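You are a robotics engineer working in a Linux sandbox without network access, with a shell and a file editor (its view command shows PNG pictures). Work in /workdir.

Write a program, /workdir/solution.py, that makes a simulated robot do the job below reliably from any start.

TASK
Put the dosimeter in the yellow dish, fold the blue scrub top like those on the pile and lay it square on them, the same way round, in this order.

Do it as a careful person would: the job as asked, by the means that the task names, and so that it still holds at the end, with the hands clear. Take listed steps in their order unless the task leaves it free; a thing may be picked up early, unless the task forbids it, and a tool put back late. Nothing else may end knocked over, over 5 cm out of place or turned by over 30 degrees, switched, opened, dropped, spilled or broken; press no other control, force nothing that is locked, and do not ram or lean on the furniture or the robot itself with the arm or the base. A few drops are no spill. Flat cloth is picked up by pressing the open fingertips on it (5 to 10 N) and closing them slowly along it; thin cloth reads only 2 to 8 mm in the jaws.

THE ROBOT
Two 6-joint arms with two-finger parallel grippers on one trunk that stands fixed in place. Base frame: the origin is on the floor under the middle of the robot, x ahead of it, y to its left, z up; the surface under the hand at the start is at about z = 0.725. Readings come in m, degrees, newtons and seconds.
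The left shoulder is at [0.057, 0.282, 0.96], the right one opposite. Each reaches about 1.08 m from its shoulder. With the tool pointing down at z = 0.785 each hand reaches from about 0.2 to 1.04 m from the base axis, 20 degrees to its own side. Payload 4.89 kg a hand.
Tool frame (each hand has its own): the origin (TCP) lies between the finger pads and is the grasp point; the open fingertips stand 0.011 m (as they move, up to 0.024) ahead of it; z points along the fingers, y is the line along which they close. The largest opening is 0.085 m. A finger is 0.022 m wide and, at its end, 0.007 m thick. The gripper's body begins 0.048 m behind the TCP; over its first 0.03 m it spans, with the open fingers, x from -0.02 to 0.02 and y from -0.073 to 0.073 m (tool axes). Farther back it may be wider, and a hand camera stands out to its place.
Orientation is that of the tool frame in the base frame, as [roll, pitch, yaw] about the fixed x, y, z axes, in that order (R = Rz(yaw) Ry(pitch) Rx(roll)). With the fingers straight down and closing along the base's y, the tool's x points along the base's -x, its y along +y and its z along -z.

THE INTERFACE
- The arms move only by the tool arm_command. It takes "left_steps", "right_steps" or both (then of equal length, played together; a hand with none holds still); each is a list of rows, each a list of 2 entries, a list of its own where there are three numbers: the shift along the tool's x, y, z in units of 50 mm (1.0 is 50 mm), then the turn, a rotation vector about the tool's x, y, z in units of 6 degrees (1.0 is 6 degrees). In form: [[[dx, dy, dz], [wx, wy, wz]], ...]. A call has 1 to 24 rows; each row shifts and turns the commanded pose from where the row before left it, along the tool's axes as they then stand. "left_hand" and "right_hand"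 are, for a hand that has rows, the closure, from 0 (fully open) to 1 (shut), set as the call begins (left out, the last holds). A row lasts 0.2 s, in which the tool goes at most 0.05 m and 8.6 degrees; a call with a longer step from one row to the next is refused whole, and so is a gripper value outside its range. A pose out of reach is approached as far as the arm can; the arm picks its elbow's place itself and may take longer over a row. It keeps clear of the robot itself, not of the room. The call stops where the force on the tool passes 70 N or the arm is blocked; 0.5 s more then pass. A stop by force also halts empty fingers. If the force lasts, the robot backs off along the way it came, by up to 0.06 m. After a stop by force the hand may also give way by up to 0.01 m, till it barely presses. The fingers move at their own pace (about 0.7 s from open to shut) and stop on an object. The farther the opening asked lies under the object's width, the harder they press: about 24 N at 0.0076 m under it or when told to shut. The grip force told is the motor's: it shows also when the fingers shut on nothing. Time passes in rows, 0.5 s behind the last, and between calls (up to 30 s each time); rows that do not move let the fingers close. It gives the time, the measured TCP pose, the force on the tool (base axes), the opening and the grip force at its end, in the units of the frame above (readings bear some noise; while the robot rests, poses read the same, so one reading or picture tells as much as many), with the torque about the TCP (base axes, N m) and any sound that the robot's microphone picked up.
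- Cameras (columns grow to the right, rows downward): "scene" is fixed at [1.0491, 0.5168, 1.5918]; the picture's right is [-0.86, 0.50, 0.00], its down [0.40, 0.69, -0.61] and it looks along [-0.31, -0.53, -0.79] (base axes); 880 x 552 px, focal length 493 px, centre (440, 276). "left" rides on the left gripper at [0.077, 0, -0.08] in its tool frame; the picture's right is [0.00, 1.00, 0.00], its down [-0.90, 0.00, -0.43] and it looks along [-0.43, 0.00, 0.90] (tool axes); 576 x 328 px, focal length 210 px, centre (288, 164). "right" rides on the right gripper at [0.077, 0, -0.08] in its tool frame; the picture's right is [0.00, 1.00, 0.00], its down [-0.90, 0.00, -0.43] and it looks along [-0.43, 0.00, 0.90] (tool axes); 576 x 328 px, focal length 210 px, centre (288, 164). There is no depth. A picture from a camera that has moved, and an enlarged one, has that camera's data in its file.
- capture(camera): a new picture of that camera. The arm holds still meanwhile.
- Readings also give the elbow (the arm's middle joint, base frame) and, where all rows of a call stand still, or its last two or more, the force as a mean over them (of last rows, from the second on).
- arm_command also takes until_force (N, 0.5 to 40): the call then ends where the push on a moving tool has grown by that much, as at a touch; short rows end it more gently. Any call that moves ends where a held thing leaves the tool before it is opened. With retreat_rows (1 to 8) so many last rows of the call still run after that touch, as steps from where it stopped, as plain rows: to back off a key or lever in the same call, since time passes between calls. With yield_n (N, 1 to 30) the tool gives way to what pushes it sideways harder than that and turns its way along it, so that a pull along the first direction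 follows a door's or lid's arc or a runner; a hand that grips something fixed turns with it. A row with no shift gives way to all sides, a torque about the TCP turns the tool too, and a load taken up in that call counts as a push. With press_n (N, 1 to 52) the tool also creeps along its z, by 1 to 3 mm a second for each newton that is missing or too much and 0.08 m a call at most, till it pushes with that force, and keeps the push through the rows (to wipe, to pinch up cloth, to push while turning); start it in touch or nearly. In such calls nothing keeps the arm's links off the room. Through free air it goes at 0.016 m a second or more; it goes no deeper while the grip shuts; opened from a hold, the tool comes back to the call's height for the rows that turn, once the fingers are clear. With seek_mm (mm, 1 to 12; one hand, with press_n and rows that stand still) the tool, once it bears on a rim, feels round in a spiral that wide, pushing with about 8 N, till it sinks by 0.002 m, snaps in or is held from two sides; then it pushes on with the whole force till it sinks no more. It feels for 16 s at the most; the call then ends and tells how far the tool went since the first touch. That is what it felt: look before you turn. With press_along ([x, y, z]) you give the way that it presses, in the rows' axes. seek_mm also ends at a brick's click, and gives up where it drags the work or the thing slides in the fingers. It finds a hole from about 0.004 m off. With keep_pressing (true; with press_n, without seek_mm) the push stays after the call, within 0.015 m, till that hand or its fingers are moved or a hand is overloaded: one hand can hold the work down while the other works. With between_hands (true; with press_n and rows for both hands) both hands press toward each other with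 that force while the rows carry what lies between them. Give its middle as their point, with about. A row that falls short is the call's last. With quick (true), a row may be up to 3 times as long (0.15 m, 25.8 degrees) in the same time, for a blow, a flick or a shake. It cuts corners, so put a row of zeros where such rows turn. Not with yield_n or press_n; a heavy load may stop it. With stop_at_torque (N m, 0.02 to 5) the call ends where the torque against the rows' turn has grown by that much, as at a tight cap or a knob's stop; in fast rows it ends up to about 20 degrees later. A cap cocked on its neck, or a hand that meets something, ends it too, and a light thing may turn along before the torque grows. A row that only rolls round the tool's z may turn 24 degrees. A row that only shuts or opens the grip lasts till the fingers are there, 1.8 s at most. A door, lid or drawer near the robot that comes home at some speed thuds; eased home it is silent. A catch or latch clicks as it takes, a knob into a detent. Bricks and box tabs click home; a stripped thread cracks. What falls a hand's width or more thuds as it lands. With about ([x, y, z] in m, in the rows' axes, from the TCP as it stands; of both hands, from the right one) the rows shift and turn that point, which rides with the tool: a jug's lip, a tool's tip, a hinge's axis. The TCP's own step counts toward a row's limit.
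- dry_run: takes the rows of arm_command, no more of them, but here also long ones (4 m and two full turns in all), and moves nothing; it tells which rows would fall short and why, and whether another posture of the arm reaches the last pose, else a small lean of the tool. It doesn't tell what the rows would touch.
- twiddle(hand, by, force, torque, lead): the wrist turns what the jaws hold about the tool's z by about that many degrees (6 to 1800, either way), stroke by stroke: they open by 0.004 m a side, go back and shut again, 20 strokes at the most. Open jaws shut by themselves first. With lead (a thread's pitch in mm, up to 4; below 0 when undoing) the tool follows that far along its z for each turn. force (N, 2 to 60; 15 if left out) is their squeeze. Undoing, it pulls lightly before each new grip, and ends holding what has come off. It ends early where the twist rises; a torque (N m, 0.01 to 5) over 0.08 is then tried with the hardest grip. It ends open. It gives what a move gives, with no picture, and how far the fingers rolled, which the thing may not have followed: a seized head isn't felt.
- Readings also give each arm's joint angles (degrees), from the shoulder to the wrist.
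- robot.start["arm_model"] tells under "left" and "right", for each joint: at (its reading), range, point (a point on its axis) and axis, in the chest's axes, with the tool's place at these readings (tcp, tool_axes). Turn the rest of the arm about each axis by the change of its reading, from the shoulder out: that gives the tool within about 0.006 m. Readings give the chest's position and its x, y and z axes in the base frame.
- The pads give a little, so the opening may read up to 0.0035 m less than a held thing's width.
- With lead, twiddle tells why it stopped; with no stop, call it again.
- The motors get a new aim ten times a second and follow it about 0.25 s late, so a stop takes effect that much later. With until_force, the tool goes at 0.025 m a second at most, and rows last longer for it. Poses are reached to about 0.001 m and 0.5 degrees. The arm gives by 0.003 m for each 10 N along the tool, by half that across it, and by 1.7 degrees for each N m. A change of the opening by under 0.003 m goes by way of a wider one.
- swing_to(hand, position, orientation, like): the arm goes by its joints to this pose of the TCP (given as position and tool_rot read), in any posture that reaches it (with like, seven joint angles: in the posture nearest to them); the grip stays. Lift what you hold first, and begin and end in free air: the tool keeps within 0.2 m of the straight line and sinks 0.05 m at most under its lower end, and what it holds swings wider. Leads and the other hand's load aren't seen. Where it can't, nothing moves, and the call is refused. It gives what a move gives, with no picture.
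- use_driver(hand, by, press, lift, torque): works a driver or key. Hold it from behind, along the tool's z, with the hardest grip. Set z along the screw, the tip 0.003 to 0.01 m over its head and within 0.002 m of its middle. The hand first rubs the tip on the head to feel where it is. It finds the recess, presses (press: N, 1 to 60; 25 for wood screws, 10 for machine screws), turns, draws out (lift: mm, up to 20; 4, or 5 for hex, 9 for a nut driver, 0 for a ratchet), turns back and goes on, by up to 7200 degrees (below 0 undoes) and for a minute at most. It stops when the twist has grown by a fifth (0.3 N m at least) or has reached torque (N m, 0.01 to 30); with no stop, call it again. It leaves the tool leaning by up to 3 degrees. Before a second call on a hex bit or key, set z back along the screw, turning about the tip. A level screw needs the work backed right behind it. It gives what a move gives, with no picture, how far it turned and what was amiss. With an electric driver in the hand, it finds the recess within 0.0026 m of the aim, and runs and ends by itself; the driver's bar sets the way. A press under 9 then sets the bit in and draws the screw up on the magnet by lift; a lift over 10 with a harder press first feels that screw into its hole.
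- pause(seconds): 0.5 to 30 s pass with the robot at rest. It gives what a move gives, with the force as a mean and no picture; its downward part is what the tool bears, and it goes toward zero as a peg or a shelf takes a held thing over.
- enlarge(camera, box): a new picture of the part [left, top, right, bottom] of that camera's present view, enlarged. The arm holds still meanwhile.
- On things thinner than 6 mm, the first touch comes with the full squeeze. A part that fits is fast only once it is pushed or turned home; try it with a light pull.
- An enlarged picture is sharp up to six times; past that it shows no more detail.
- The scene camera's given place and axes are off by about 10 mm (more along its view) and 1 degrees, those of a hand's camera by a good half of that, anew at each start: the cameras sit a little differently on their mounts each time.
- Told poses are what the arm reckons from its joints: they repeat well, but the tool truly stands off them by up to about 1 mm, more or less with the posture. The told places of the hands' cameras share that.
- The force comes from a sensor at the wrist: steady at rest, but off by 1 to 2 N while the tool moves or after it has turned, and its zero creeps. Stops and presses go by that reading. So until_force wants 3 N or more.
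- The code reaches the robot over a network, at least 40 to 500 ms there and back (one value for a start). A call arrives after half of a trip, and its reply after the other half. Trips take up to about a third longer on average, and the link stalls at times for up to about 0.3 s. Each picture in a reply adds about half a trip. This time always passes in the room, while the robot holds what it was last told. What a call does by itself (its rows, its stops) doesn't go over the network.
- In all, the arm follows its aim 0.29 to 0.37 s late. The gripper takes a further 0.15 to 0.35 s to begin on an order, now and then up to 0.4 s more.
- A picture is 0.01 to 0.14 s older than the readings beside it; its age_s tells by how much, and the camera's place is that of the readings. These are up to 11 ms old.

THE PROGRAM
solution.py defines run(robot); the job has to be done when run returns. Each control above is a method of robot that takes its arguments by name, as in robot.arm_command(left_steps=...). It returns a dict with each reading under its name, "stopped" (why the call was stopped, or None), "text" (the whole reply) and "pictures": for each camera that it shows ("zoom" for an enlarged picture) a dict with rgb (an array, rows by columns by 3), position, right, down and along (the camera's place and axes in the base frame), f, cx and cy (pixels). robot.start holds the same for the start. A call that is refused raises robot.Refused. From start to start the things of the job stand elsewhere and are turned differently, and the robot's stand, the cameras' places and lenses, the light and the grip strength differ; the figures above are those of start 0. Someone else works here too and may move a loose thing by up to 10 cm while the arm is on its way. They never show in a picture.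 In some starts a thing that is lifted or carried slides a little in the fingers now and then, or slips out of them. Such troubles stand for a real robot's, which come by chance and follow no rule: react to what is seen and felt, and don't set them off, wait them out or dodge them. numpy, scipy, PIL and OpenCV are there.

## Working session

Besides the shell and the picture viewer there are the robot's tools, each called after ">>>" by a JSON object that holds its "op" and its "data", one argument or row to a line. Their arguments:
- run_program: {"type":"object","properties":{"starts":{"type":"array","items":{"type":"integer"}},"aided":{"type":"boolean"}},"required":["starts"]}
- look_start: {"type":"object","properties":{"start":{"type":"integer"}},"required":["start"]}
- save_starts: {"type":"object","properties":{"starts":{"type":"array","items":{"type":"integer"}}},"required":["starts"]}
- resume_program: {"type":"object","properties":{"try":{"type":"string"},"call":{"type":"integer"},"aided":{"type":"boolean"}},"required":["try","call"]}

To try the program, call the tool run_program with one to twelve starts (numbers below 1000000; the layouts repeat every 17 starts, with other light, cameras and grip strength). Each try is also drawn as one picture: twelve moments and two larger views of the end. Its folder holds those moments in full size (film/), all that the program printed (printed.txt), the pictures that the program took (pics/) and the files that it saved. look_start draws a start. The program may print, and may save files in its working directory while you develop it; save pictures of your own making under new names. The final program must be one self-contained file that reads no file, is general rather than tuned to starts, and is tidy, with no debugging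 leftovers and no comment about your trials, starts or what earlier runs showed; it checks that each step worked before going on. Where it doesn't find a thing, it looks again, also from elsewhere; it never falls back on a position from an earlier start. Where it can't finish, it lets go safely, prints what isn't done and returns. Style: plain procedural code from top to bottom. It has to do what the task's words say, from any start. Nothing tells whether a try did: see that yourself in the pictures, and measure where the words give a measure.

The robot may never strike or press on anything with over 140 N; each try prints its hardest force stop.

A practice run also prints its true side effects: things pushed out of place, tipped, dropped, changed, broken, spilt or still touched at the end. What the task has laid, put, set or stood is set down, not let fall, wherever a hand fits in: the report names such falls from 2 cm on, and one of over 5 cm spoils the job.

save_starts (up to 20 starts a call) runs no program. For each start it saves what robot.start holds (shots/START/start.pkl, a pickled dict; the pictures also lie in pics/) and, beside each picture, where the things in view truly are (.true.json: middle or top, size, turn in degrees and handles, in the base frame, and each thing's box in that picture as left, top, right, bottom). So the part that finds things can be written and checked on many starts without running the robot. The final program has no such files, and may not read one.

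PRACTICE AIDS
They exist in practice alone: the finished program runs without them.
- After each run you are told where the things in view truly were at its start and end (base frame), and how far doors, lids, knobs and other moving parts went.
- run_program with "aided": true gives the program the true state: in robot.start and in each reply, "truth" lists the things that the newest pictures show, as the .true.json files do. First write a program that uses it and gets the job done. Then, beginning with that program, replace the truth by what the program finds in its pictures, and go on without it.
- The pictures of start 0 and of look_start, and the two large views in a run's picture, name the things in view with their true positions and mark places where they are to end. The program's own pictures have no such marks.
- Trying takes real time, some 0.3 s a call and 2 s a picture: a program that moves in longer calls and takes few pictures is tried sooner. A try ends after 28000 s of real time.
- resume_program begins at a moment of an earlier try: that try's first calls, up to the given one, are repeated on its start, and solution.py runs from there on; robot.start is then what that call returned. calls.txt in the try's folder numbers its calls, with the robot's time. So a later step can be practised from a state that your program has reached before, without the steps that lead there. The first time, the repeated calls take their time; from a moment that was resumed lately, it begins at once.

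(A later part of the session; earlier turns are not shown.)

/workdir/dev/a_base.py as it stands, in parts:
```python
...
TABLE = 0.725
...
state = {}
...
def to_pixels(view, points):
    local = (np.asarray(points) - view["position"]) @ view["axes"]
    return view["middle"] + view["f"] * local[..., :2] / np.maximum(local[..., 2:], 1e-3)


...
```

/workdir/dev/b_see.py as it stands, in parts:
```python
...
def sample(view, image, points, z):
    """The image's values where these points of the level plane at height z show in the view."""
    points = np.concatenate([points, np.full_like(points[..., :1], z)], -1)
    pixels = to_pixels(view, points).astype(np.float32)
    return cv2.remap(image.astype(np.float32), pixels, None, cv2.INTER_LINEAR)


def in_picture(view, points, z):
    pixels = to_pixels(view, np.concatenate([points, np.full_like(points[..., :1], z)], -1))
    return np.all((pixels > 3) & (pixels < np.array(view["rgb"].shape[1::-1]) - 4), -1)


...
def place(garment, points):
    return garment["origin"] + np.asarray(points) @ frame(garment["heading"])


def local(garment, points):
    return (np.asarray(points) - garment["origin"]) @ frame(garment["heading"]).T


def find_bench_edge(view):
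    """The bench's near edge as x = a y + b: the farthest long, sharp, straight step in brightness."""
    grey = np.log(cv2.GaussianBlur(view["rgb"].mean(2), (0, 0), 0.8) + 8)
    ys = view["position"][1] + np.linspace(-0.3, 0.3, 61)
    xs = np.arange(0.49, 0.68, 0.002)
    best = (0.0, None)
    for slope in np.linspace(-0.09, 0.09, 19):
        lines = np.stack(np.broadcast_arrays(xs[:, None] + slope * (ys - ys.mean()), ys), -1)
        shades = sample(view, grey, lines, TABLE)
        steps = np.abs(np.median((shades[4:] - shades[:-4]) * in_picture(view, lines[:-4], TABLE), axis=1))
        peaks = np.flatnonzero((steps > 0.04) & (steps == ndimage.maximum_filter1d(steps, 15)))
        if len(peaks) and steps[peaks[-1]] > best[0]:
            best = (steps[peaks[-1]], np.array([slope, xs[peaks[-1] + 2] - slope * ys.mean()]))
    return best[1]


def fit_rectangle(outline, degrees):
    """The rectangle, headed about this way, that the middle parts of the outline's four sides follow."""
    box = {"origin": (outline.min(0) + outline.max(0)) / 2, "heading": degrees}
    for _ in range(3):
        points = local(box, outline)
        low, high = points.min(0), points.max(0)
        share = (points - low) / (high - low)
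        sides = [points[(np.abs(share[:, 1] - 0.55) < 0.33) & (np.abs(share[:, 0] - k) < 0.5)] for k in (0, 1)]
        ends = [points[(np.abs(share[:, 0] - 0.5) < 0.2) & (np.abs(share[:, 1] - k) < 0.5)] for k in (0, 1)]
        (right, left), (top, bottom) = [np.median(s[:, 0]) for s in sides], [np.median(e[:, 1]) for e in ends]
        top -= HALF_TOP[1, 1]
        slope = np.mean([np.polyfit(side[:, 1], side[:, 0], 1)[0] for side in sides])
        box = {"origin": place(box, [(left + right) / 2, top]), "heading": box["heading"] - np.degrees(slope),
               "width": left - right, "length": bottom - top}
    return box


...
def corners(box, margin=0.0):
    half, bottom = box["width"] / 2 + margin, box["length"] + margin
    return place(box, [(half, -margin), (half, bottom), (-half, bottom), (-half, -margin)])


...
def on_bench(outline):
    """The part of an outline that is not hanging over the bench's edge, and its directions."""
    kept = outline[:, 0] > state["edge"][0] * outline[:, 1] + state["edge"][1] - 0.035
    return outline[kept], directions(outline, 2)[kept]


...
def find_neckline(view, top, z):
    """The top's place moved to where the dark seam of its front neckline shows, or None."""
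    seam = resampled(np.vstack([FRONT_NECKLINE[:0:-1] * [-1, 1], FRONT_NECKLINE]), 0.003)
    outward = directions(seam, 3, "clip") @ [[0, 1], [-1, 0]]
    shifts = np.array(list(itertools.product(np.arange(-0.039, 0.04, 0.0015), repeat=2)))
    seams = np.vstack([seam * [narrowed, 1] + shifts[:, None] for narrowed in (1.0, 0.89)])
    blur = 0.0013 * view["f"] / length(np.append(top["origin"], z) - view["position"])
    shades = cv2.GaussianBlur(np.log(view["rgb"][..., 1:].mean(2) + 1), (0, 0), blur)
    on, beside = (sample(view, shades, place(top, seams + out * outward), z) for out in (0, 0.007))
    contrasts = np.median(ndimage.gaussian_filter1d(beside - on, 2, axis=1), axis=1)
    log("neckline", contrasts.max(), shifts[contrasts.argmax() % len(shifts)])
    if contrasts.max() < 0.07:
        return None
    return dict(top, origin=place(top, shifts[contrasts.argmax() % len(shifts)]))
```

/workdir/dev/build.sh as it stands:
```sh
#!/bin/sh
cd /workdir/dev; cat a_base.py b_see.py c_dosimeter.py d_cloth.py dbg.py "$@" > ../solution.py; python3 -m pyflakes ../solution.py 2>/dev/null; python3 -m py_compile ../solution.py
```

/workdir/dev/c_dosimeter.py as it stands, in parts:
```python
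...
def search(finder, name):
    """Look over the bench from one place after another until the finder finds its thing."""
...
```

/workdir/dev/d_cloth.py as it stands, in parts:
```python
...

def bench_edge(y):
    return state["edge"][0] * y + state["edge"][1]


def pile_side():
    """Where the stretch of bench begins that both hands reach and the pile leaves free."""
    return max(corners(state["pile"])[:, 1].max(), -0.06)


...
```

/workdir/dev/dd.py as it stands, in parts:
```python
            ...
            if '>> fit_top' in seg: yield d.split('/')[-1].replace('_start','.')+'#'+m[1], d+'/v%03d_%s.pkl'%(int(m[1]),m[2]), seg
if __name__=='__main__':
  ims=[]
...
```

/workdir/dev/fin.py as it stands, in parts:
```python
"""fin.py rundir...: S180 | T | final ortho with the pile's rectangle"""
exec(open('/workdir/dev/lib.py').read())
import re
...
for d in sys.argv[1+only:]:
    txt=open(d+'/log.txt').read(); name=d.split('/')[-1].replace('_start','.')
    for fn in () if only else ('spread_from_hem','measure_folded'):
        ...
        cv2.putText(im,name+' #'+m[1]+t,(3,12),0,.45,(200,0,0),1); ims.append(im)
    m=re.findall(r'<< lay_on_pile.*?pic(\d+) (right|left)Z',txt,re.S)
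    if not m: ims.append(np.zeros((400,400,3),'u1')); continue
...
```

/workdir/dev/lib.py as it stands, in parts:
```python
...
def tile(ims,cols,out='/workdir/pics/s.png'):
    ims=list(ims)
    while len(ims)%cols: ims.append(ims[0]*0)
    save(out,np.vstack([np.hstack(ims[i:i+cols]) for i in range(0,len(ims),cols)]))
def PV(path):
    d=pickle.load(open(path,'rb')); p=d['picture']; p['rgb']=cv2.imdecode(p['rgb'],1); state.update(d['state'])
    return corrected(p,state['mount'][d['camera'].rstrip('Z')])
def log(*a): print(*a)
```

View /workdir/pics/s.png

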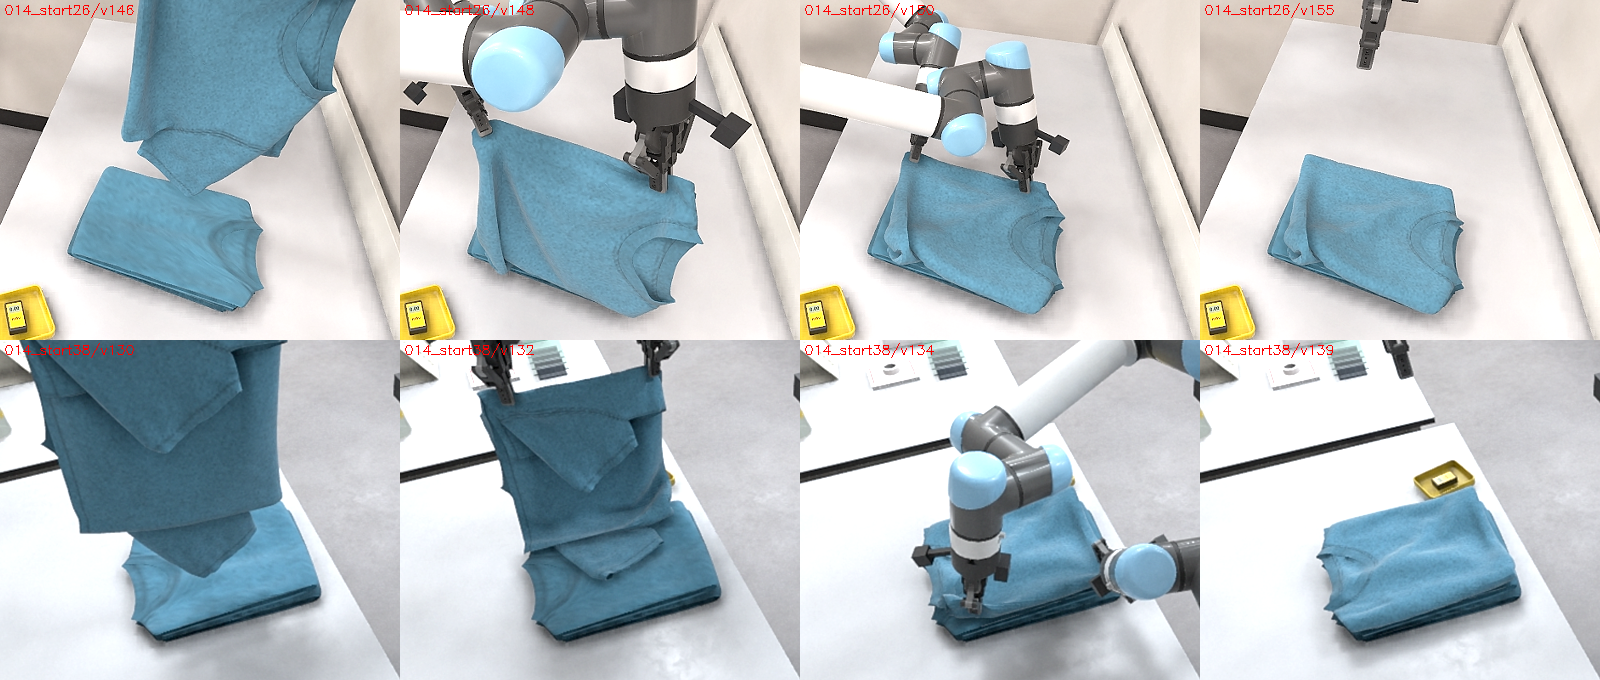

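```bash
cd /workdir && cat > dev/hm.py <<'EOF'
"""hm.py rundir...: height maps of the final lay"""
exec(open('/workdir/dev/lib.py').read())
import re,time
def height_map(views,pile,cell=0.002):
    pts=place(pile,np.stack(np.meshgrid(np.arange(0.19,-0.19,-cell),np.arange(-0.05,0.41,cell)),-1))
    zs=np.arange(0,0.12,0.002); grains=[]
    for v in views:
        g=np.log(v['rgb'].mean(2)+4); g=cv2.GaussianBlur(g,(0,0),0.8)-cv2.GaussianBlur(g,(0,0),3)
        grains.append(g/np.sqrt(cv2.GaussianBlur(g*g,(0,0),3)+1e-6))
    S=np.array([cv2.GaussianBlur(np.var([sample(v,g,pts,TABLE+z) for v,g in zip(views,grains)],0),(0,0),3) for z in zs])
    return pts,zs[S.argmin(0)],S.min(0)
if __name__=='__main__':
  ims=[]
  for d in sys.argv[1:]:
    txt=open(d+'/log.txt').read()
    if '<< lay_on_pile' not in txt: continue
    ns=re.findall(r'pic(\d+) rightZ',txt[txt.rindex('<< lay_on_pile'):])[:3]
    views=[PV(d+'/v%03d_rightZ.pkl'%int(n)) for n in ns]; t=time.time(); pts,H,c=height_map(views,state['pile']); print(d,time.time()-t,np.percentile(H[50:190,35:155],[2,25,50,75,98]))
    im=cv2.applyColorMap(np.clip((H-.03)/.07*255,0,255).astype('u1'),cv2.COLORMAP_TURBO)[...,::-1]
    P=to_pixels(views[0],np.dstack([pts,H+TABLE])).astype('f4'); rgb=cv2.remap(views[0]['rgb'],P,None,1)
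    for m in (im,rgb):
        m=cv2.resize(np.ascontiguousarray(m),None,fx=1.5,fy=1.5); q=local(state['pile'],corners(state['pile']))
        cv2.polylines(m,[np.round(np.column_stack([.19-q[:,0],q[:,1]+.05])*750).astype('i4')],True,(255,255,255),1); cv2.putText(m,d[5:],(3,12),0,.45,(255,0,0),1); ims.append(m)
  tile(ims,min(6,len(ims)))
EOF
python3 dev/hm.py runs/014_start26 runs/014_start38
```

```text
runs/014_start26 0.6141040325164795 [0.048 0.056 0.06  0.066 0.09 ]
runs/014_start38 0.5828502178192139 [0.05  0.058 0.062 0.066 0.08 ]
```

View /workdir/pics/s.png

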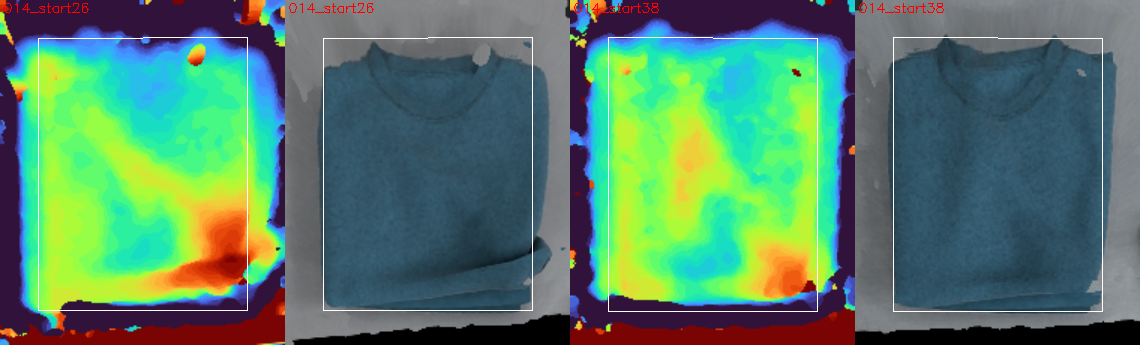

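```bash
cd /workdir/dev && cp d_cloth.py old6_d_cloth.txt && cp b_see.py old6_b_see.txt && cp a_base.py old6_a_base.txt && cp c_dosimeter.py old6_c_dosimeter.txt && python3 - <<'EOF'
s=open('b_see.py').read()
a=s.index('def find_bench_edge('); b=s.index('def fit_rectangle(')
s=s[:a]+'''def first_step(view, lines):
    """The size and the number of the first of these lines on the bench along which the brightness steps sharply."""
    shades = sample(view, np.log(cv2.GaussianBlur(view["rgb"].mean(2), (0, 0), 0.8) + 8), lines, TABLE)
    seen = in_picture(view, lines, TABLE)
    steps = np.abs(np.median((shades[4:] - shades[:-4]) * (seen[4:] & seen[:-4]), axis=1))
    peaks = np.flatnonzero((steps > 0.04) & (steps == ndimage.maximum_filter1d(steps, 15)))
    return (steps[peaks[0]], peaks[0] + 2) if len(peaks) else (0.0, 0)


def find_bench(view):
    """The bench's near edge as x = slope y + x0 and the y of its left end, or None."""
    pile = corners(state["pile"])
    ys, slopes = view["position"][1] + np.linspace(-0.3, 0.3, 61), np.linspace(-0.09, 0.09, 19)
    xs = pile[:, 0].min() - np.arange(-0.01, 0.3, 0.002)
    steps = [first_step(view, np.stack(np.broadcast_arrays(xs[:, None] + slope * (ys - ys.mean()), ys), -1))
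             for slope in slopes]
    (sharpness, number), slope = max(zip(steps, slopes))
    edge = {"origin": np.array([xs[number], ys.mean()]), "heading": -np.degrees(slope)}
    lines = place(edge, np.stack(np.meshgrid(np.arange(0.1, 0.8, 0.003), np.linspace(-0.13, -0.02, 23), indexing="ij"), -1))
    end_sharpness, number = first_step(view, lines)
    if not (sharpness and end_sharpness):
        return None
    return {"slope": slope, "x0": edge["origin"] @ [1, -slope], "end": lines[number, :, 1].mean()}


'''+s[b:]
s=s.replace('''    kept = outline[:, 0] > state["edge"][0] * outline[:, 1] + state["edge"][1] - 0.035''','''    kept = outline[:, 0] > bench_edge(outline[:, 1]) - 0.035''')
s=s.replace('''def fit_rectangle(''','''def bench_edge(y):
    return state["bench"]["slope"] * y + state["bench"]["x0"]


def fit_rectangle(''')
s=s.replace('''    log("neckline", contrasts.max(), shifts[contrasts.argmax() % len(shifts)])\n''','')
open('b_see.py','w').write(s)
s=open('d_cloth.py').read()
s=s.replace('''def bench_edge(y):
    return state["edge"][0] * y + state["edge"][1]


''','')
open('d_cloth.py','w').write(s)
s=open('lib.py').read()
s=s.replace("state.update(d['state'])\n","state.update(d['state'])\n    if 'bench' not in d['state'] and d['state'].get('edge') is not None: state['bench']=dict(slope=state['edge'][0],x0=state['edge'][1],end=1.)\n")
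s+='''def pile_side(): return max(corners(state["pile"])[:, 1].max(), min(-0.06,state['bench']['end']-.82))
'''
open('lib.py','w').write(s)
EOF
cd ..; python3 - <<'EOF'
exec(open('/workdir/dev/lib.py').read())
import re
fs=first_step
def first_step(v,l):
    global last; last=fs(v,l); return last
for f in sorted(glob.glob('runs/0*/log.txt')):
    txt=open(f).read(); m=re.search(r'pic(\d+) left[^\n]*\n[^\n]*>> find_bench_edge[^\n]*\n[^\n]*<< find_bench_edge ([^\n]*)',txt)
    if not m: continue
    try: v=PV(os.path.dirname(f)+'/v%03d_left.pkl'%int(m[1]))
    except Exception as e: continue
    b=find_bench(v); print(f[5:-8],int(re.search(r'start(\d+)',f)[1])%17,m[2],b and np.round(list(b.values()),3),'%.3f'%last[0],'yp %.2f cam %.2f'%(state['pile']['origin'][1],v['position'][1]))
EOF
```

```text
005_start3 3 [0.   0.56] [0.    0.56  0.799] 0.395 yp -0.29 cam 0.27
005_start5 5 [0.   0.61] [0.    0.61  0.899] 0.322 yp -0.20 cam 0.37
005_start8 8 [0.    0.558] [0.    0.559 0.948] 0.315 yp -0.15 cam 0.43
010_start0 0 [0.   0.61] [0.    0.61  0.846] 0.405 yp -0.21 cam 0.35
010_start1 1 [0.   0.61] [0.    0.61  0.848] 0.416 yp -0.20 cam 0.36
010_start12 12 [0.   0.56] [0.    0.56  0.999] 0.312 yp -0.11 cam 0.48
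010_start3 3 [0.   0.56] [0.    0.561 0.799] 0.403 yp -0.29 cam 0.28
010_start5 5 [0.   0.61] [0.    0.61  0.899] 0.321 yp -0.20 cam 0.37
010_start8 8 [0.   0.56] [0.    0.559 0.948] 0.320 yp -0.14 cam 0.42
011_start1 1 [0.   0.61] [0.    0.612 0.848] 0.433 yp -0.20 cam 0.36
011_start12 12 [0.   0.56] [0.    0.56  0.996] 0.327 yp -0.11 cam 0.48
011_start18 1 [0.   0.61] [0.    0.61  0.848] 0.397 yp -0.20 cam 0.36
011_start3 3 [0.   0.56] [0.    0.561 0.798] 0.413 yp -0.30 cam 0.28
011_start5 5 [0.   0.61] [0.   0.61 0.9 ] 0.323 yp -0.20 cam 0.37
011_start8 8 [0.    0.558] [0.    0.559 0.948] 0.317 yp -0.14 cam 0.42
012_start0 0 [0.   0.61] [0.    0.611 0.848] 0.426 yp -0.21 cam 0.35
012_start1 1 [0.   0.61] [0.    0.611 0.847] 0.430 yp -0.20 cam 0.36
012_start10 10 [0.   0.61] [0.    0.611 0.951] 0.355 yp -0.14 cam 0.42
012_start12 12 [0.   0.56] [0.    0.56  0.999] 0.311 yp -0.11 cam 0.48
012_start16 16 [0.   0.56] [0.   0.56 1.  ] 0.369 yp -0.06 cam 0.51
012_start6 6 [0.   0.61] [0.   0.61 0.85] 0.392 yp -0.25 cam 0.32
013_start17 0 [0.   0.61] [0.    0.611 0.85 ] 0.430 yp -0.21 cam 0.36
013_start20 3 [0.    0.562] [0.    0.562 0.799] 0.438 yp -0.29 cam 0.36
013_start21 4 [0.   0.56] [0.    0.56  1.002] 0.328 yp -0.10 cam 0.47
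013_start22 5 [0.   0.61] [0.    0.61  0.896] 0.355 yp -0.20 cam 0.37
013_start28 11 [0.   0.66] [0.    0.661 0.898] 0.414 yp -0.18 cam 0.37
013_start33 16 [0.    0.558] [0.    0.558 0.998] 0.344 yp -0.06 cam 0.50
014_start19 2 [0.   0.56] [0.    0.56  0.949] 0.371 yp -0.09 cam 0.48
014_start24 7 [0.   0.56] [0.   0.56 0.6 ] 0.371 yp -0.48 cam 0.36
014_start26 9 [-0.01   0.564] [-0.01   0.564  0.702] 0.435 yp -0.32 cam 0.36
014_start30 13 [0.   0.56] [0.    0.56  0.597] 0.356 yp -0.50 cam 0.36
014_start38 4 [0.   0.56] [0.    0.561 0.998] 0.358 yp -0.10 cam 0.47
```

```bash
cd /workdir/dev; ls -la; wc -l a_base.py b_see.py c_dosimeter.py d_cloth.py dbg.py e11.py; cat a_base.py
```

```text
total 336
drwxr-xr-x 2 agent agent  4096 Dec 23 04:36 .
drwxr-xr-x 8 agent agent  4096 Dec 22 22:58 ..
-rw-r--r-- 1 agent agent 14926 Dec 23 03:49 a_base.py
-rw-r--r-- 1 agent agent 10674 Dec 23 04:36 b_see.py
-rwxr-xr-x 1 agent agent   191 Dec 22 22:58 build.sh
-rw-r--r-- 1 agent agent  5734 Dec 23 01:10 c_dosimeter.py
-rw-r--r-- 1 agent agent 18913 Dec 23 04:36 d_cloth.py
-rw-r--r-- 1 agent agent  3577 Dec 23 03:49 dbg.py
-rw-r--r-- 1 agent agent  1366 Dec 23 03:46 dd.py
-rw-r--r-- 1 agent agent   829 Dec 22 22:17 e1.py
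-rw-r--r-- 1 agent agent  1677 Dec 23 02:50 e10.py
-rw-r--r-- 1 agent agent  1757 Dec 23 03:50 e11.py
-rw-r--r-- 1 agent agent   700 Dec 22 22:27 e2.py
-rw-r--r-- 1 agent agent  3799 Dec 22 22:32 e3.py
-rw-r--r-- 1 agent agent  2513 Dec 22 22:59 e5.py
-rw-r--r-- 1 agent agent  1311 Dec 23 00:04 e6.py
-rw-r--r-- 1 agent agent  3774 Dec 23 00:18 e7.py
-rw-r--r-- 1 agent agent  3752 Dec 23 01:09 e8.py
-rw-r--r-- 1 agent agent  5284 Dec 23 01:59 e9.py
-rw-r--r-- 1 agent agent  2270 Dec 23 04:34 fin.py
-rw-r--r-- 1 agent agent  1583 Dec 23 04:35 hm.py
-rw-r--r-- 1 agent agent  2180 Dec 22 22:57 layouts.json
-rw-r--r-- 1 agent agent  1447 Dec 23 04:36 lib.py
-rw-r--r-- 1 agent agent  3088 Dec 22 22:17 lib0.py
-rw-r--r-- 1 agent agent   193 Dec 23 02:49 m4.sh
-rw-r--r-- 1 agent agent   363 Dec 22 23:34 mkstate.py
-rw-r--r-- 1 agent agent  2381 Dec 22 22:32 mock.py
-rw-r--r-- 1 agent agent  2307 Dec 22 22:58 mock2.py
-rw-r--r-- 1 agent agent  2377 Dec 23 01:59 mock3.py
-rw-r--r-- 1 agent agent  2581 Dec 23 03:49 mock4.py
-rw-r--r-- 1 agent agent 11395 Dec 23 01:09 old2_d_cloth.txt
-rw-r--r-- 1 agent agent 13917 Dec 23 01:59 old3_d_cloth.txt
-rw-r--r-- 1 agent agent  9935 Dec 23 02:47 old4_b_see.txt
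-rw-r--r-- 1 agent agent 12615 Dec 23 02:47 old4_d_cloth.txt
-rw-r--r-- 1 agent agent 16544 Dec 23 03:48 old5_d_cloth.txt
-rw-r--r-- 1 agent agent 14926 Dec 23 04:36 old6_a_base.txt
-rw-r--r-- 1 agent agent 10112 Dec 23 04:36 old6_b_see.txt
-rw-r--r-- 1 agent agent  5734 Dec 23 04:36 old6_c_dosimeter.txt
-rw-r--r-- 1 agent agent 18985 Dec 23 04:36 old6_d_cloth.txt
-rw-r--r-- 1 agent agent 10670 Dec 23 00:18 old_d_cloth.txt
-rw-r--r-- 1 agent agent   760 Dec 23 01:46 pk.py
-rw-r--r-- 1 agent agent   638 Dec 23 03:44 sc.py
-rw-r--r-- 1 agent agent   763 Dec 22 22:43 sheet.py
-rw-r--r-- 1 agent agent   454 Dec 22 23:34 st.py
-rw-r--r-- 1 agent agent  1930 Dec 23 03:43 tops.py
-rw-r--r-- 1 agent agent  1533 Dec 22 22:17 vis.py
  336 a_base.py
  210 b_see.py
  118 c_dosimeter.py
  381 d_cloth.py
   58 dbg.py
   40 e11.py
 1143 total
"""Put the dosimeter in the dish, then spread, fold and pile the scrub top.

A hand's pose is six numbers: the TCP's x, y, z, the lean of the fingers away from straight
down (degrees toward +x and toward +y) and the yaw (degrees; 0 closes along y, camera behind).
"""
import itertools

import cv2
import numpy as np
from scipy import ndimage
from scipy.optimize import least_squares
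from scipy.spatial import cKDTree
from scipy.spatial.transform import Rotation

TABLE = 0.725
HANDS = ("left", "right")
SIDE = {"left": 1, "right": -1}
OTHER = {"left": "right", "right": "left"}
FOOT = {"left": np.array([0.06, 0.42]), "right": np.array([0.06, -0.42])}
SHOULDER_Z, UPPER_ARM, ELBOW_WIDTH, FOREARM = 0.96, 0.425, 0.17, 0.392
WRIST_OFFSET, WRIST_LINK, TOOL_LENGTH = 0.134, 0.1, 0.242
FULL_OPENING, FINGERTIP, FINGER_WIDTH = 0.085, 0.022, 0.022
CAMERA = np.array([0.077, 0, -0.08])
BRISK = 0.42
DOSIMETER_SIZE, DOSIMETER_HEIGHT, DISH_HEIGHT, DISH_FLOOR = (0.032, 0.056), 0.017, 0.022, 0.004

state = {}


class Trouble(Exception):
    """A step has not worked."""


class OutOfReach(Trouble):
    """The arms cannot take up the poses that a step needs."""


# ---------------------------------------------------------------- geometry

def unit(degrees):
    return np.array([np.cos(np.radians(degrees)), np.sin(np.radians(degrees))])


def heading(vector):
    return float(np.degrees(np.arctan2(vector[1], vector[0])))


def wrap(degrees, period=360.0):
    return (degrees + period / 2) % period - period / 2


def length(vector):
    return float(np.linalg.norm(vector))


def make_pose(xy, z, yaw=0.0, lean=(0.0, 0.0)):
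    return np.array([xy[0], xy[1], z, lean[0], lean[1], yaw], float)


def tool_axes(pose):
    lean, yaw = (cv2.Rodrigues(np.radians(turn))[0] for turn in ([pose[4], -pose[3], 0.0], [0.0, 0.0, pose[5]]))
    return lean @ yaw * [-1, 1, -1]


def tip_pose(point, yaw, lean):
    """The pose that has the fingertips at this point, with their lowest corner at its height."""
    pose = make_pose(point, point[2], yaw, lean)
    axes = tool_axes(pose)
    pose[:3] += [0, 0, FINGER_WIDTH / 2 * abs(axes[2, 0])] - FINGERTIP * axes[:, 2]
    return pose


def tip_of(pose):
    return pose[:3] + FINGERTIP * tool_axes(pose)[:, 2]


def bearing(hand, xy):
    return heading(np.asarray(xy[:2]) - FOOT[hand])


def arm_posture(hand, pose):
    """Spare reach, wrist bend and roll at this pose, and the places of the arm's joints from the TCP back."""
    mirror = np.array([1, SIDE[hand], 1])
    axes = tool_axes(pose)
    x, z = axes[:, 0] * mirror, axes[:, 2] * mirror
    shoulder = np.append(FOOT["left"], SHOULDER_Z)
    wrist = pose[:3] * mirror - TOOL_LENGTH * z - shoulder
    pan = np.arctan2(wrist[1], wrist[0]) + np.arcsin(WRIST_OFFSET / max(length(wrist[:2]), WRIST_OFFSET))
    out, across = np.array([np.cos(pan), np.sin(pan), 0]), np.array([-np.sin(pan), np.cos(pan), 0])
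    pitch = np.arctan2(z @ out, -z[2])
    link = out * np.cos(pitch) + [0, 0, np.sin(pitch)]
    forearm_end = wrist - WRIST_LINK * link + WRIST_OFFSET * across
    stretch = length(forearm_end)
    rise = np.arctan2(forearm_end[2], forearm_end @ out) + np.arccos(
        np.clip((UPPER_ARM ** 2 + stretch ** 2 - FOREARM ** 2) / (2 * UPPER_ARM * stretch), -1, 1))
    elbow = UPPER_ARM * (out * np.cos(rise) + [0, 0, np.sin(rise)])
    roll = np.degrees(np.arctan2(x @ np.cross(z, link), -x @ link))
    expected = SIDE[hand] * pose[5] - np.degrees(pan)
    joints = np.array([wrist + TOOL_LENGTH * z, wrist, wrist - WRIST_LINK * link, forearm_end, elbow,
                       elbow - ELBOW_WIDTH * across, -WRIST_OFFSET * across])
    return {"spare": UPPER_ARM + FOREARM - stretch, "bend": np.degrees(np.arcsin(z @ across)),
            "roll": expected + wrap(roll - expected), "joints": (joints + shoulder) * mirror,
            "camera": pose[:3] + axes @ CAMERA}


def over_pile(point, margin):
    return "pile" in state and cv2.pointPolygonTest(corners(state["pile"], margin).astype(np.float32), point[:2], False) > 0


def reachable(hand, pose, spare=0.012):
    posture = arm_posture(hand, pose)
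    return (spare < posture["spare"] < 0.6 and abs(posture["bend"]) < 66 and abs(posture["roll"]) < 168
            and posture["joints"][3, 2] > TABLE + 0.125
            and posture["camera"][2] > TABLE + 0.045 + 0.025 * over_pile(posture["camera"], 0.025))


def clearance(postures):
    """How far the two arms stay from each other, each taken as a chain of balls from its camera to its shoulder."""
    balls = [np.vstack([posture["camera"], resampled(posture["joints"], 0.04)[2:]]) for posture in postures]
    radii = [np.interp(range(len(chain)), (0, 1, 17, 20), (0.03, 0.055, 0.055, 0.08)) for chain in balls]
    return (np.linalg.norm(balls[0][:, None] - balls[1], axis=2) - radii[0][:, None] - radii[1]).min()


def best_poses(choices):
    """For each hand one of its (cost, place, yaw, lean) choices: the cheapest in reach that keep the arms apart."""
    within = {hand: [] for hand in choices}
    for hand, found in within.items():
        for cost, point, yaw, lean in sorted(choices[hand], key=lambda choice: choice[0]):
            pose = tip_pose(point, yaw, lean)
            if reachable(hand, pose):
                found.append((cost, pose, arm_posture(hand, pose)))
            if len(found) == 30:
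                break
        if not found:
            raise OutOfReach(f"the {hand} hand cannot reach {np.round(point, 2)}")
    for picks in sorted(itertools.product(*within.values()), key=lambda picks: sum(pick[0] for pick in picks)):
        if len(picks) == 1 or clearance([pick[2] for pick in picks]) > 0.025:
            return {hand: pick[1] for hand, pick in zip(within, picks)}
    raise OutOfReach("the arms would be in each other's way")


def grip_choices(hand, xy, z, closing, turns=(0,), roll_to_come=0.0):
    """Ways to set both fingertips down at a place, closing along this direction or one turned from it."""
    choices = []
    for yaw, turn, lean in itertools.product(wrap(closing - 90, 180) + np.array([-180, 0, 180]), turns, range(-36, 37, 6)):
        rolls = np.abs(yaw + turn - bearing(hand, xy) + np.array([0, roll_to_come]))
        cost = abs(lean) + abs(turn) + rolls.sum() / 12 + 2 * max(rolls.max() - 150, 0)
        choices.append((cost, np.append(xy, z), yaw + turn, lean * unit(yaw + turn)))
    return choices


def carry_choices(hand, point, yaw, lean):
    """Ways to have the fingertips at a point in the air with about this yaw and lean."""
    outward = bearing(hand, point)
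    return [(more + abs(aside) / 4 + abs(turn), point, yaw + turn, lean + more * unit(outward + aside))
            for more in range(0, 121, 6) for aside in (0, -40, 40) for turn in (0, -30, 30, -60, 60)
            if more or not aside]


# ---------------------------------------------------------------- motion

def reading(hand, name):
    return state["reply"][f"{hand}_{name}"]


def pose_of(hand):
    axes = Rotation.from_euler("xyz", reading(hand, "tool_rot"), degrees=True).as_matrix()
    lean = np.degrees(np.arccos(np.clip(-axes[2, 2], -1, 1))) * unit(heading(axes[:, 2]))
    pose = np.concatenate([reading(hand, "position"), lean, [0.0]])
    twist = tool_axes(pose).T @ axes
    joints = reading(hand, "joint angles")
    expected = SIDE[hand] * (joints[-1] - joints[0])
    pose[5] = expected + wrap(-heading(twist[:, 0]) - expected)
    return pose


def shifted(pose, dx=0.0, dy=0.0, dz=0.0):
    return pose + [dx, dy, dz, 0, 0, 0]


def above(hand, pose, height):
    """A pose over this one, and a little nearer to the arm so that it is in reach as well."""
    return shifted(pose, *(-1.8 * height ** 2 * unit(bearing(hand, pose))), height)


def command(rows, opening=None, **options):
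    arguments = {f"{hand}_steps": steps for hand, steps in rows.items()}
    for hand, width in (opening or {}).items():
        arguments[f"{hand}_hand"] = float(np.clip(1 - width / FULL_OPENING, 0, 1))
    state["reply"] = state["robot"].arm_command(**arguments, **options)
    return state["reply"]["stopped"]


def move(ways, speed=0.24, opening=None, **options):
    """Take each named hand through its pose or list of poses; gives why it stopped short, if it did."""
    ways = {hand: np.vstack([pose_of(hand), way]) for hand, way in ways.items()}
    quick = speed > 0.245
    most_shift, most_turn = speed * 0.2, 16.0 if quick else 8.0
    samples = {hand: [way[0]] for hand, way in ways.items()}
    for leg in range(max(len(way) for way in ways.values()) - 1):
        legs = {hand: way[min(leg + 1, len(way) - 1)] - samples[hand][-1] for hand, way in ways.items()}
        count = int(np.ceil(max(max(length(d[:3]) / most_shift, (length(d[3:5]) + abs(d[5])) / most_turn, 1)
                                for d in legs.values())))
        for hand, difference in legs.items():
            begin = samples[hand][-1]
            samples[hand] += [begin + difference * (k + 1) / count for k in range(count)]
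    rows = {hand: [] for hand in ways}
    for hand, poses in samples.items():
        frames = [tool_axes(pose) for pose in poses]
        for k in range(len(poses) - 1):
            shift = frames[k].T @ (poses[k + 1][:3] - poses[k][:3])
            turn = Rotation.from_matrix(frames[k].T @ frames[k + 1]).as_rotvec(degrees=True)
            rows[hand].append([(shift / 0.05).tolist(), (turn / 6).tolist()])
    if quick:
        options["quick"] = True
    for first in range(0, max(len(steps) for steps in rows.values()), 24):
        stopped = command({hand: steps[first:first + 24] for hand, steps in rows.items()},
                          opening if first == 0 else None, **options)
        if stopped:
            return stopped
    short = [hand for hand, way in ways.items() if length(pose_of(hand)[:3] - way[-1, :3]) > 0.03]
    return f"the {short[0]} hand fell short" if short else None


def set_fingers(opening, rows=1, **options):
    return command({hand: [[[0, 0, 0], [0, 0, 0]]] * rows for hand in opening}, opening, **options)


def rest_pose(hand):
    return make_pose([0.42, 0.42 * SIDE[hand]], TABLE + 0.36)


# ---------------------------------------------------------------- pictures

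def corrected(picture, mount):
    """The picture with its camera's place and axes put right by the mount's error (m, radians)."""
    axes = np.column_stack([picture["right"], picture["down"], picture["along"]])
    return {"rgb": picture["rgb"], "f": picture["f"], "middle": np.array([picture["cx"], picture["cy"]]) - 0.5,
            "position": picture["position"] + axes @ mount[:3],
            "axes": axes @ Rotation.from_rotvec(mount[3:]).as_matrix()}


def raw_picture(camera):
    return state["robot"].capture(camera=camera)["pictures"][camera]


def raw_close_up(camera, view, point, radius):
    """An enlarged picture of what lies within the radius round a point of the camera's present view."""
    size = np.array(view["rgb"].shape[1::-1])
    half = np.clip(view["f"] * radius / length(point - view["position"]), 28, size[1] / 2) * size / size[1]
    middle = np.clip(to_pixels(view, point), half, size - half)
    box = np.round(np.concatenate([middle - half, middle + half])).astype(int).tolist()
    return state["robot"].enlarge(camera=camera, box=box)["pictures"]["zoom"]


def look(camera):
    return corrected(raw_picture(camera), state["mount"][camera])


def look_closer(camera, view, point, radius):
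    return corrected(raw_close_up(camera, view, point, radius), state["mount"][camera])


def to_pixels(view, points):
    local = (np.asarray(points) - view["position"]) @ view["axes"]
    return view["middle"] + view["f"] * local[..., :2] / np.maximum(local[..., 2:], 1e-3)


def rays(view, pixels):
    flat = (np.asarray(pixels, float) - view["middle"]) / view["f"]
    return np.concatenate([flat, np.ones_like(flat[..., :1])], -1) @ view["axes"].T


def to_level(view, pixels, z):
    """Where the pixels' lines of sight meet the level plane at height z."""
    ray = rays(view, pixels)
    return view["position"][:2] + ray[..., :2] * (z - view["position"][2]) / np.minimum(ray[..., 2:], -1e-3)


def viewing_pose(hand, target, distance, yaw=0.0, lean=(0.0, 0.0), spot=(0.0, -0.1)):
    """A pose from which the target shows at this spot of the picture (right, down; in focal lengths)."""
    sight = np.array([-0.43, 0, 0.90]) + spot[0] * np.array([0, 1, 0]) + spot[1] * np.array([-0.90, 0, -0.43])
    offset = CAMERA + distance * sight / length(sight)
    for extra in range(0, 90, 4):
        pose = make_pose([0, 0], 0, yaw, np.asarray(lean) + extra * unit(bearing(hand, target)))
        pose[:3] = target - tool_axes(pose) @ offset
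        if reachable(hand, pose, 0.015):
            return pose
    raise Trouble(f"the {hand} hand cannot look at {np.round(target, 2)}")


def yellow_mask(rgb):
    red, green, blue = cv2.GaussianBlur(rgb, (0, 0), 0.6).astype(float).transpose(2, 0, 1)
    return np.minimum(red, green) - blue > 0.3 * red + 12


def yellow_patches(view, z):
    """The yellow patches of a picture as level rectangles at height z."""
    mask = yellow_mask(view["rgb"])
    labels, count = ndimage.label(ndimage.binary_dilation(mask, iterations=3))
    patches = []
    for label in range(1, count + 1):
        pixels = np.argwhere(mask & (labels == label))[:, ::-1]
        if len(pixels) < 25:
            continue
        centre, size, angle = cv2.minAreaRect((to_level(view, pixels, z) * 1000).astype(np.float32))
        patches.append({"centre": np.array(centre) / 1000, "size": np.sort(size) / 1000,
                        "along": angle if size[0] > size[1] else angle + 90})
    return patches


def find_yellow(view, z, size, slack):
    """The patch on the bench that is nearest to this size, or None."""
    misfit = lambda patch: np.abs(patch["size"] / size - 1).max()
    patches = [patch for patch in yellow_patches(view, z) if misfit(patch) < slack
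               and 0.5 < patch["centre"][0] < 1.15 and abs(patch["centre"][1]) < 0.98]
    return min(patches, key=misfit, default=None)


def find_dosimeter(view, slack=0.25):
    return find_yellow(view, TABLE + DOSIMETER_HEIGHT, [0.028, 0.049], slack)


def find_dish(view, slack=0.15):
    return find_yellow(view, TABLE + DISH_HEIGHT, [0.1, 0.12], slack)


def holds_dosimeter(view, dish):
    """Whether the dosimeter's case and display, which are not yellow, show in the dish and clear of its rim."""
    steps = np.linspace(-0.43, 0.43, 87)
    shares = np.stack(np.meshgrid(steps, steps), -1)
    points = place({"origin": dish["centre"], "heading": dish["along"]}, shares * dish["size"])
    red, _, blue = sample(view, view["rgb"], points, TABLE + DISH_HEIGHT).transpose(2, 0, 1)
    yellowness = (red - blue) / (red + blue + 1)
    dull = (yellowness < 0.45 * np.median(yellowness)) & (red < 1.1 * np.median(red))
    return dull.mean() > 0.015 and np.abs(shares[dull].mean(0)).max() < 0.3
```

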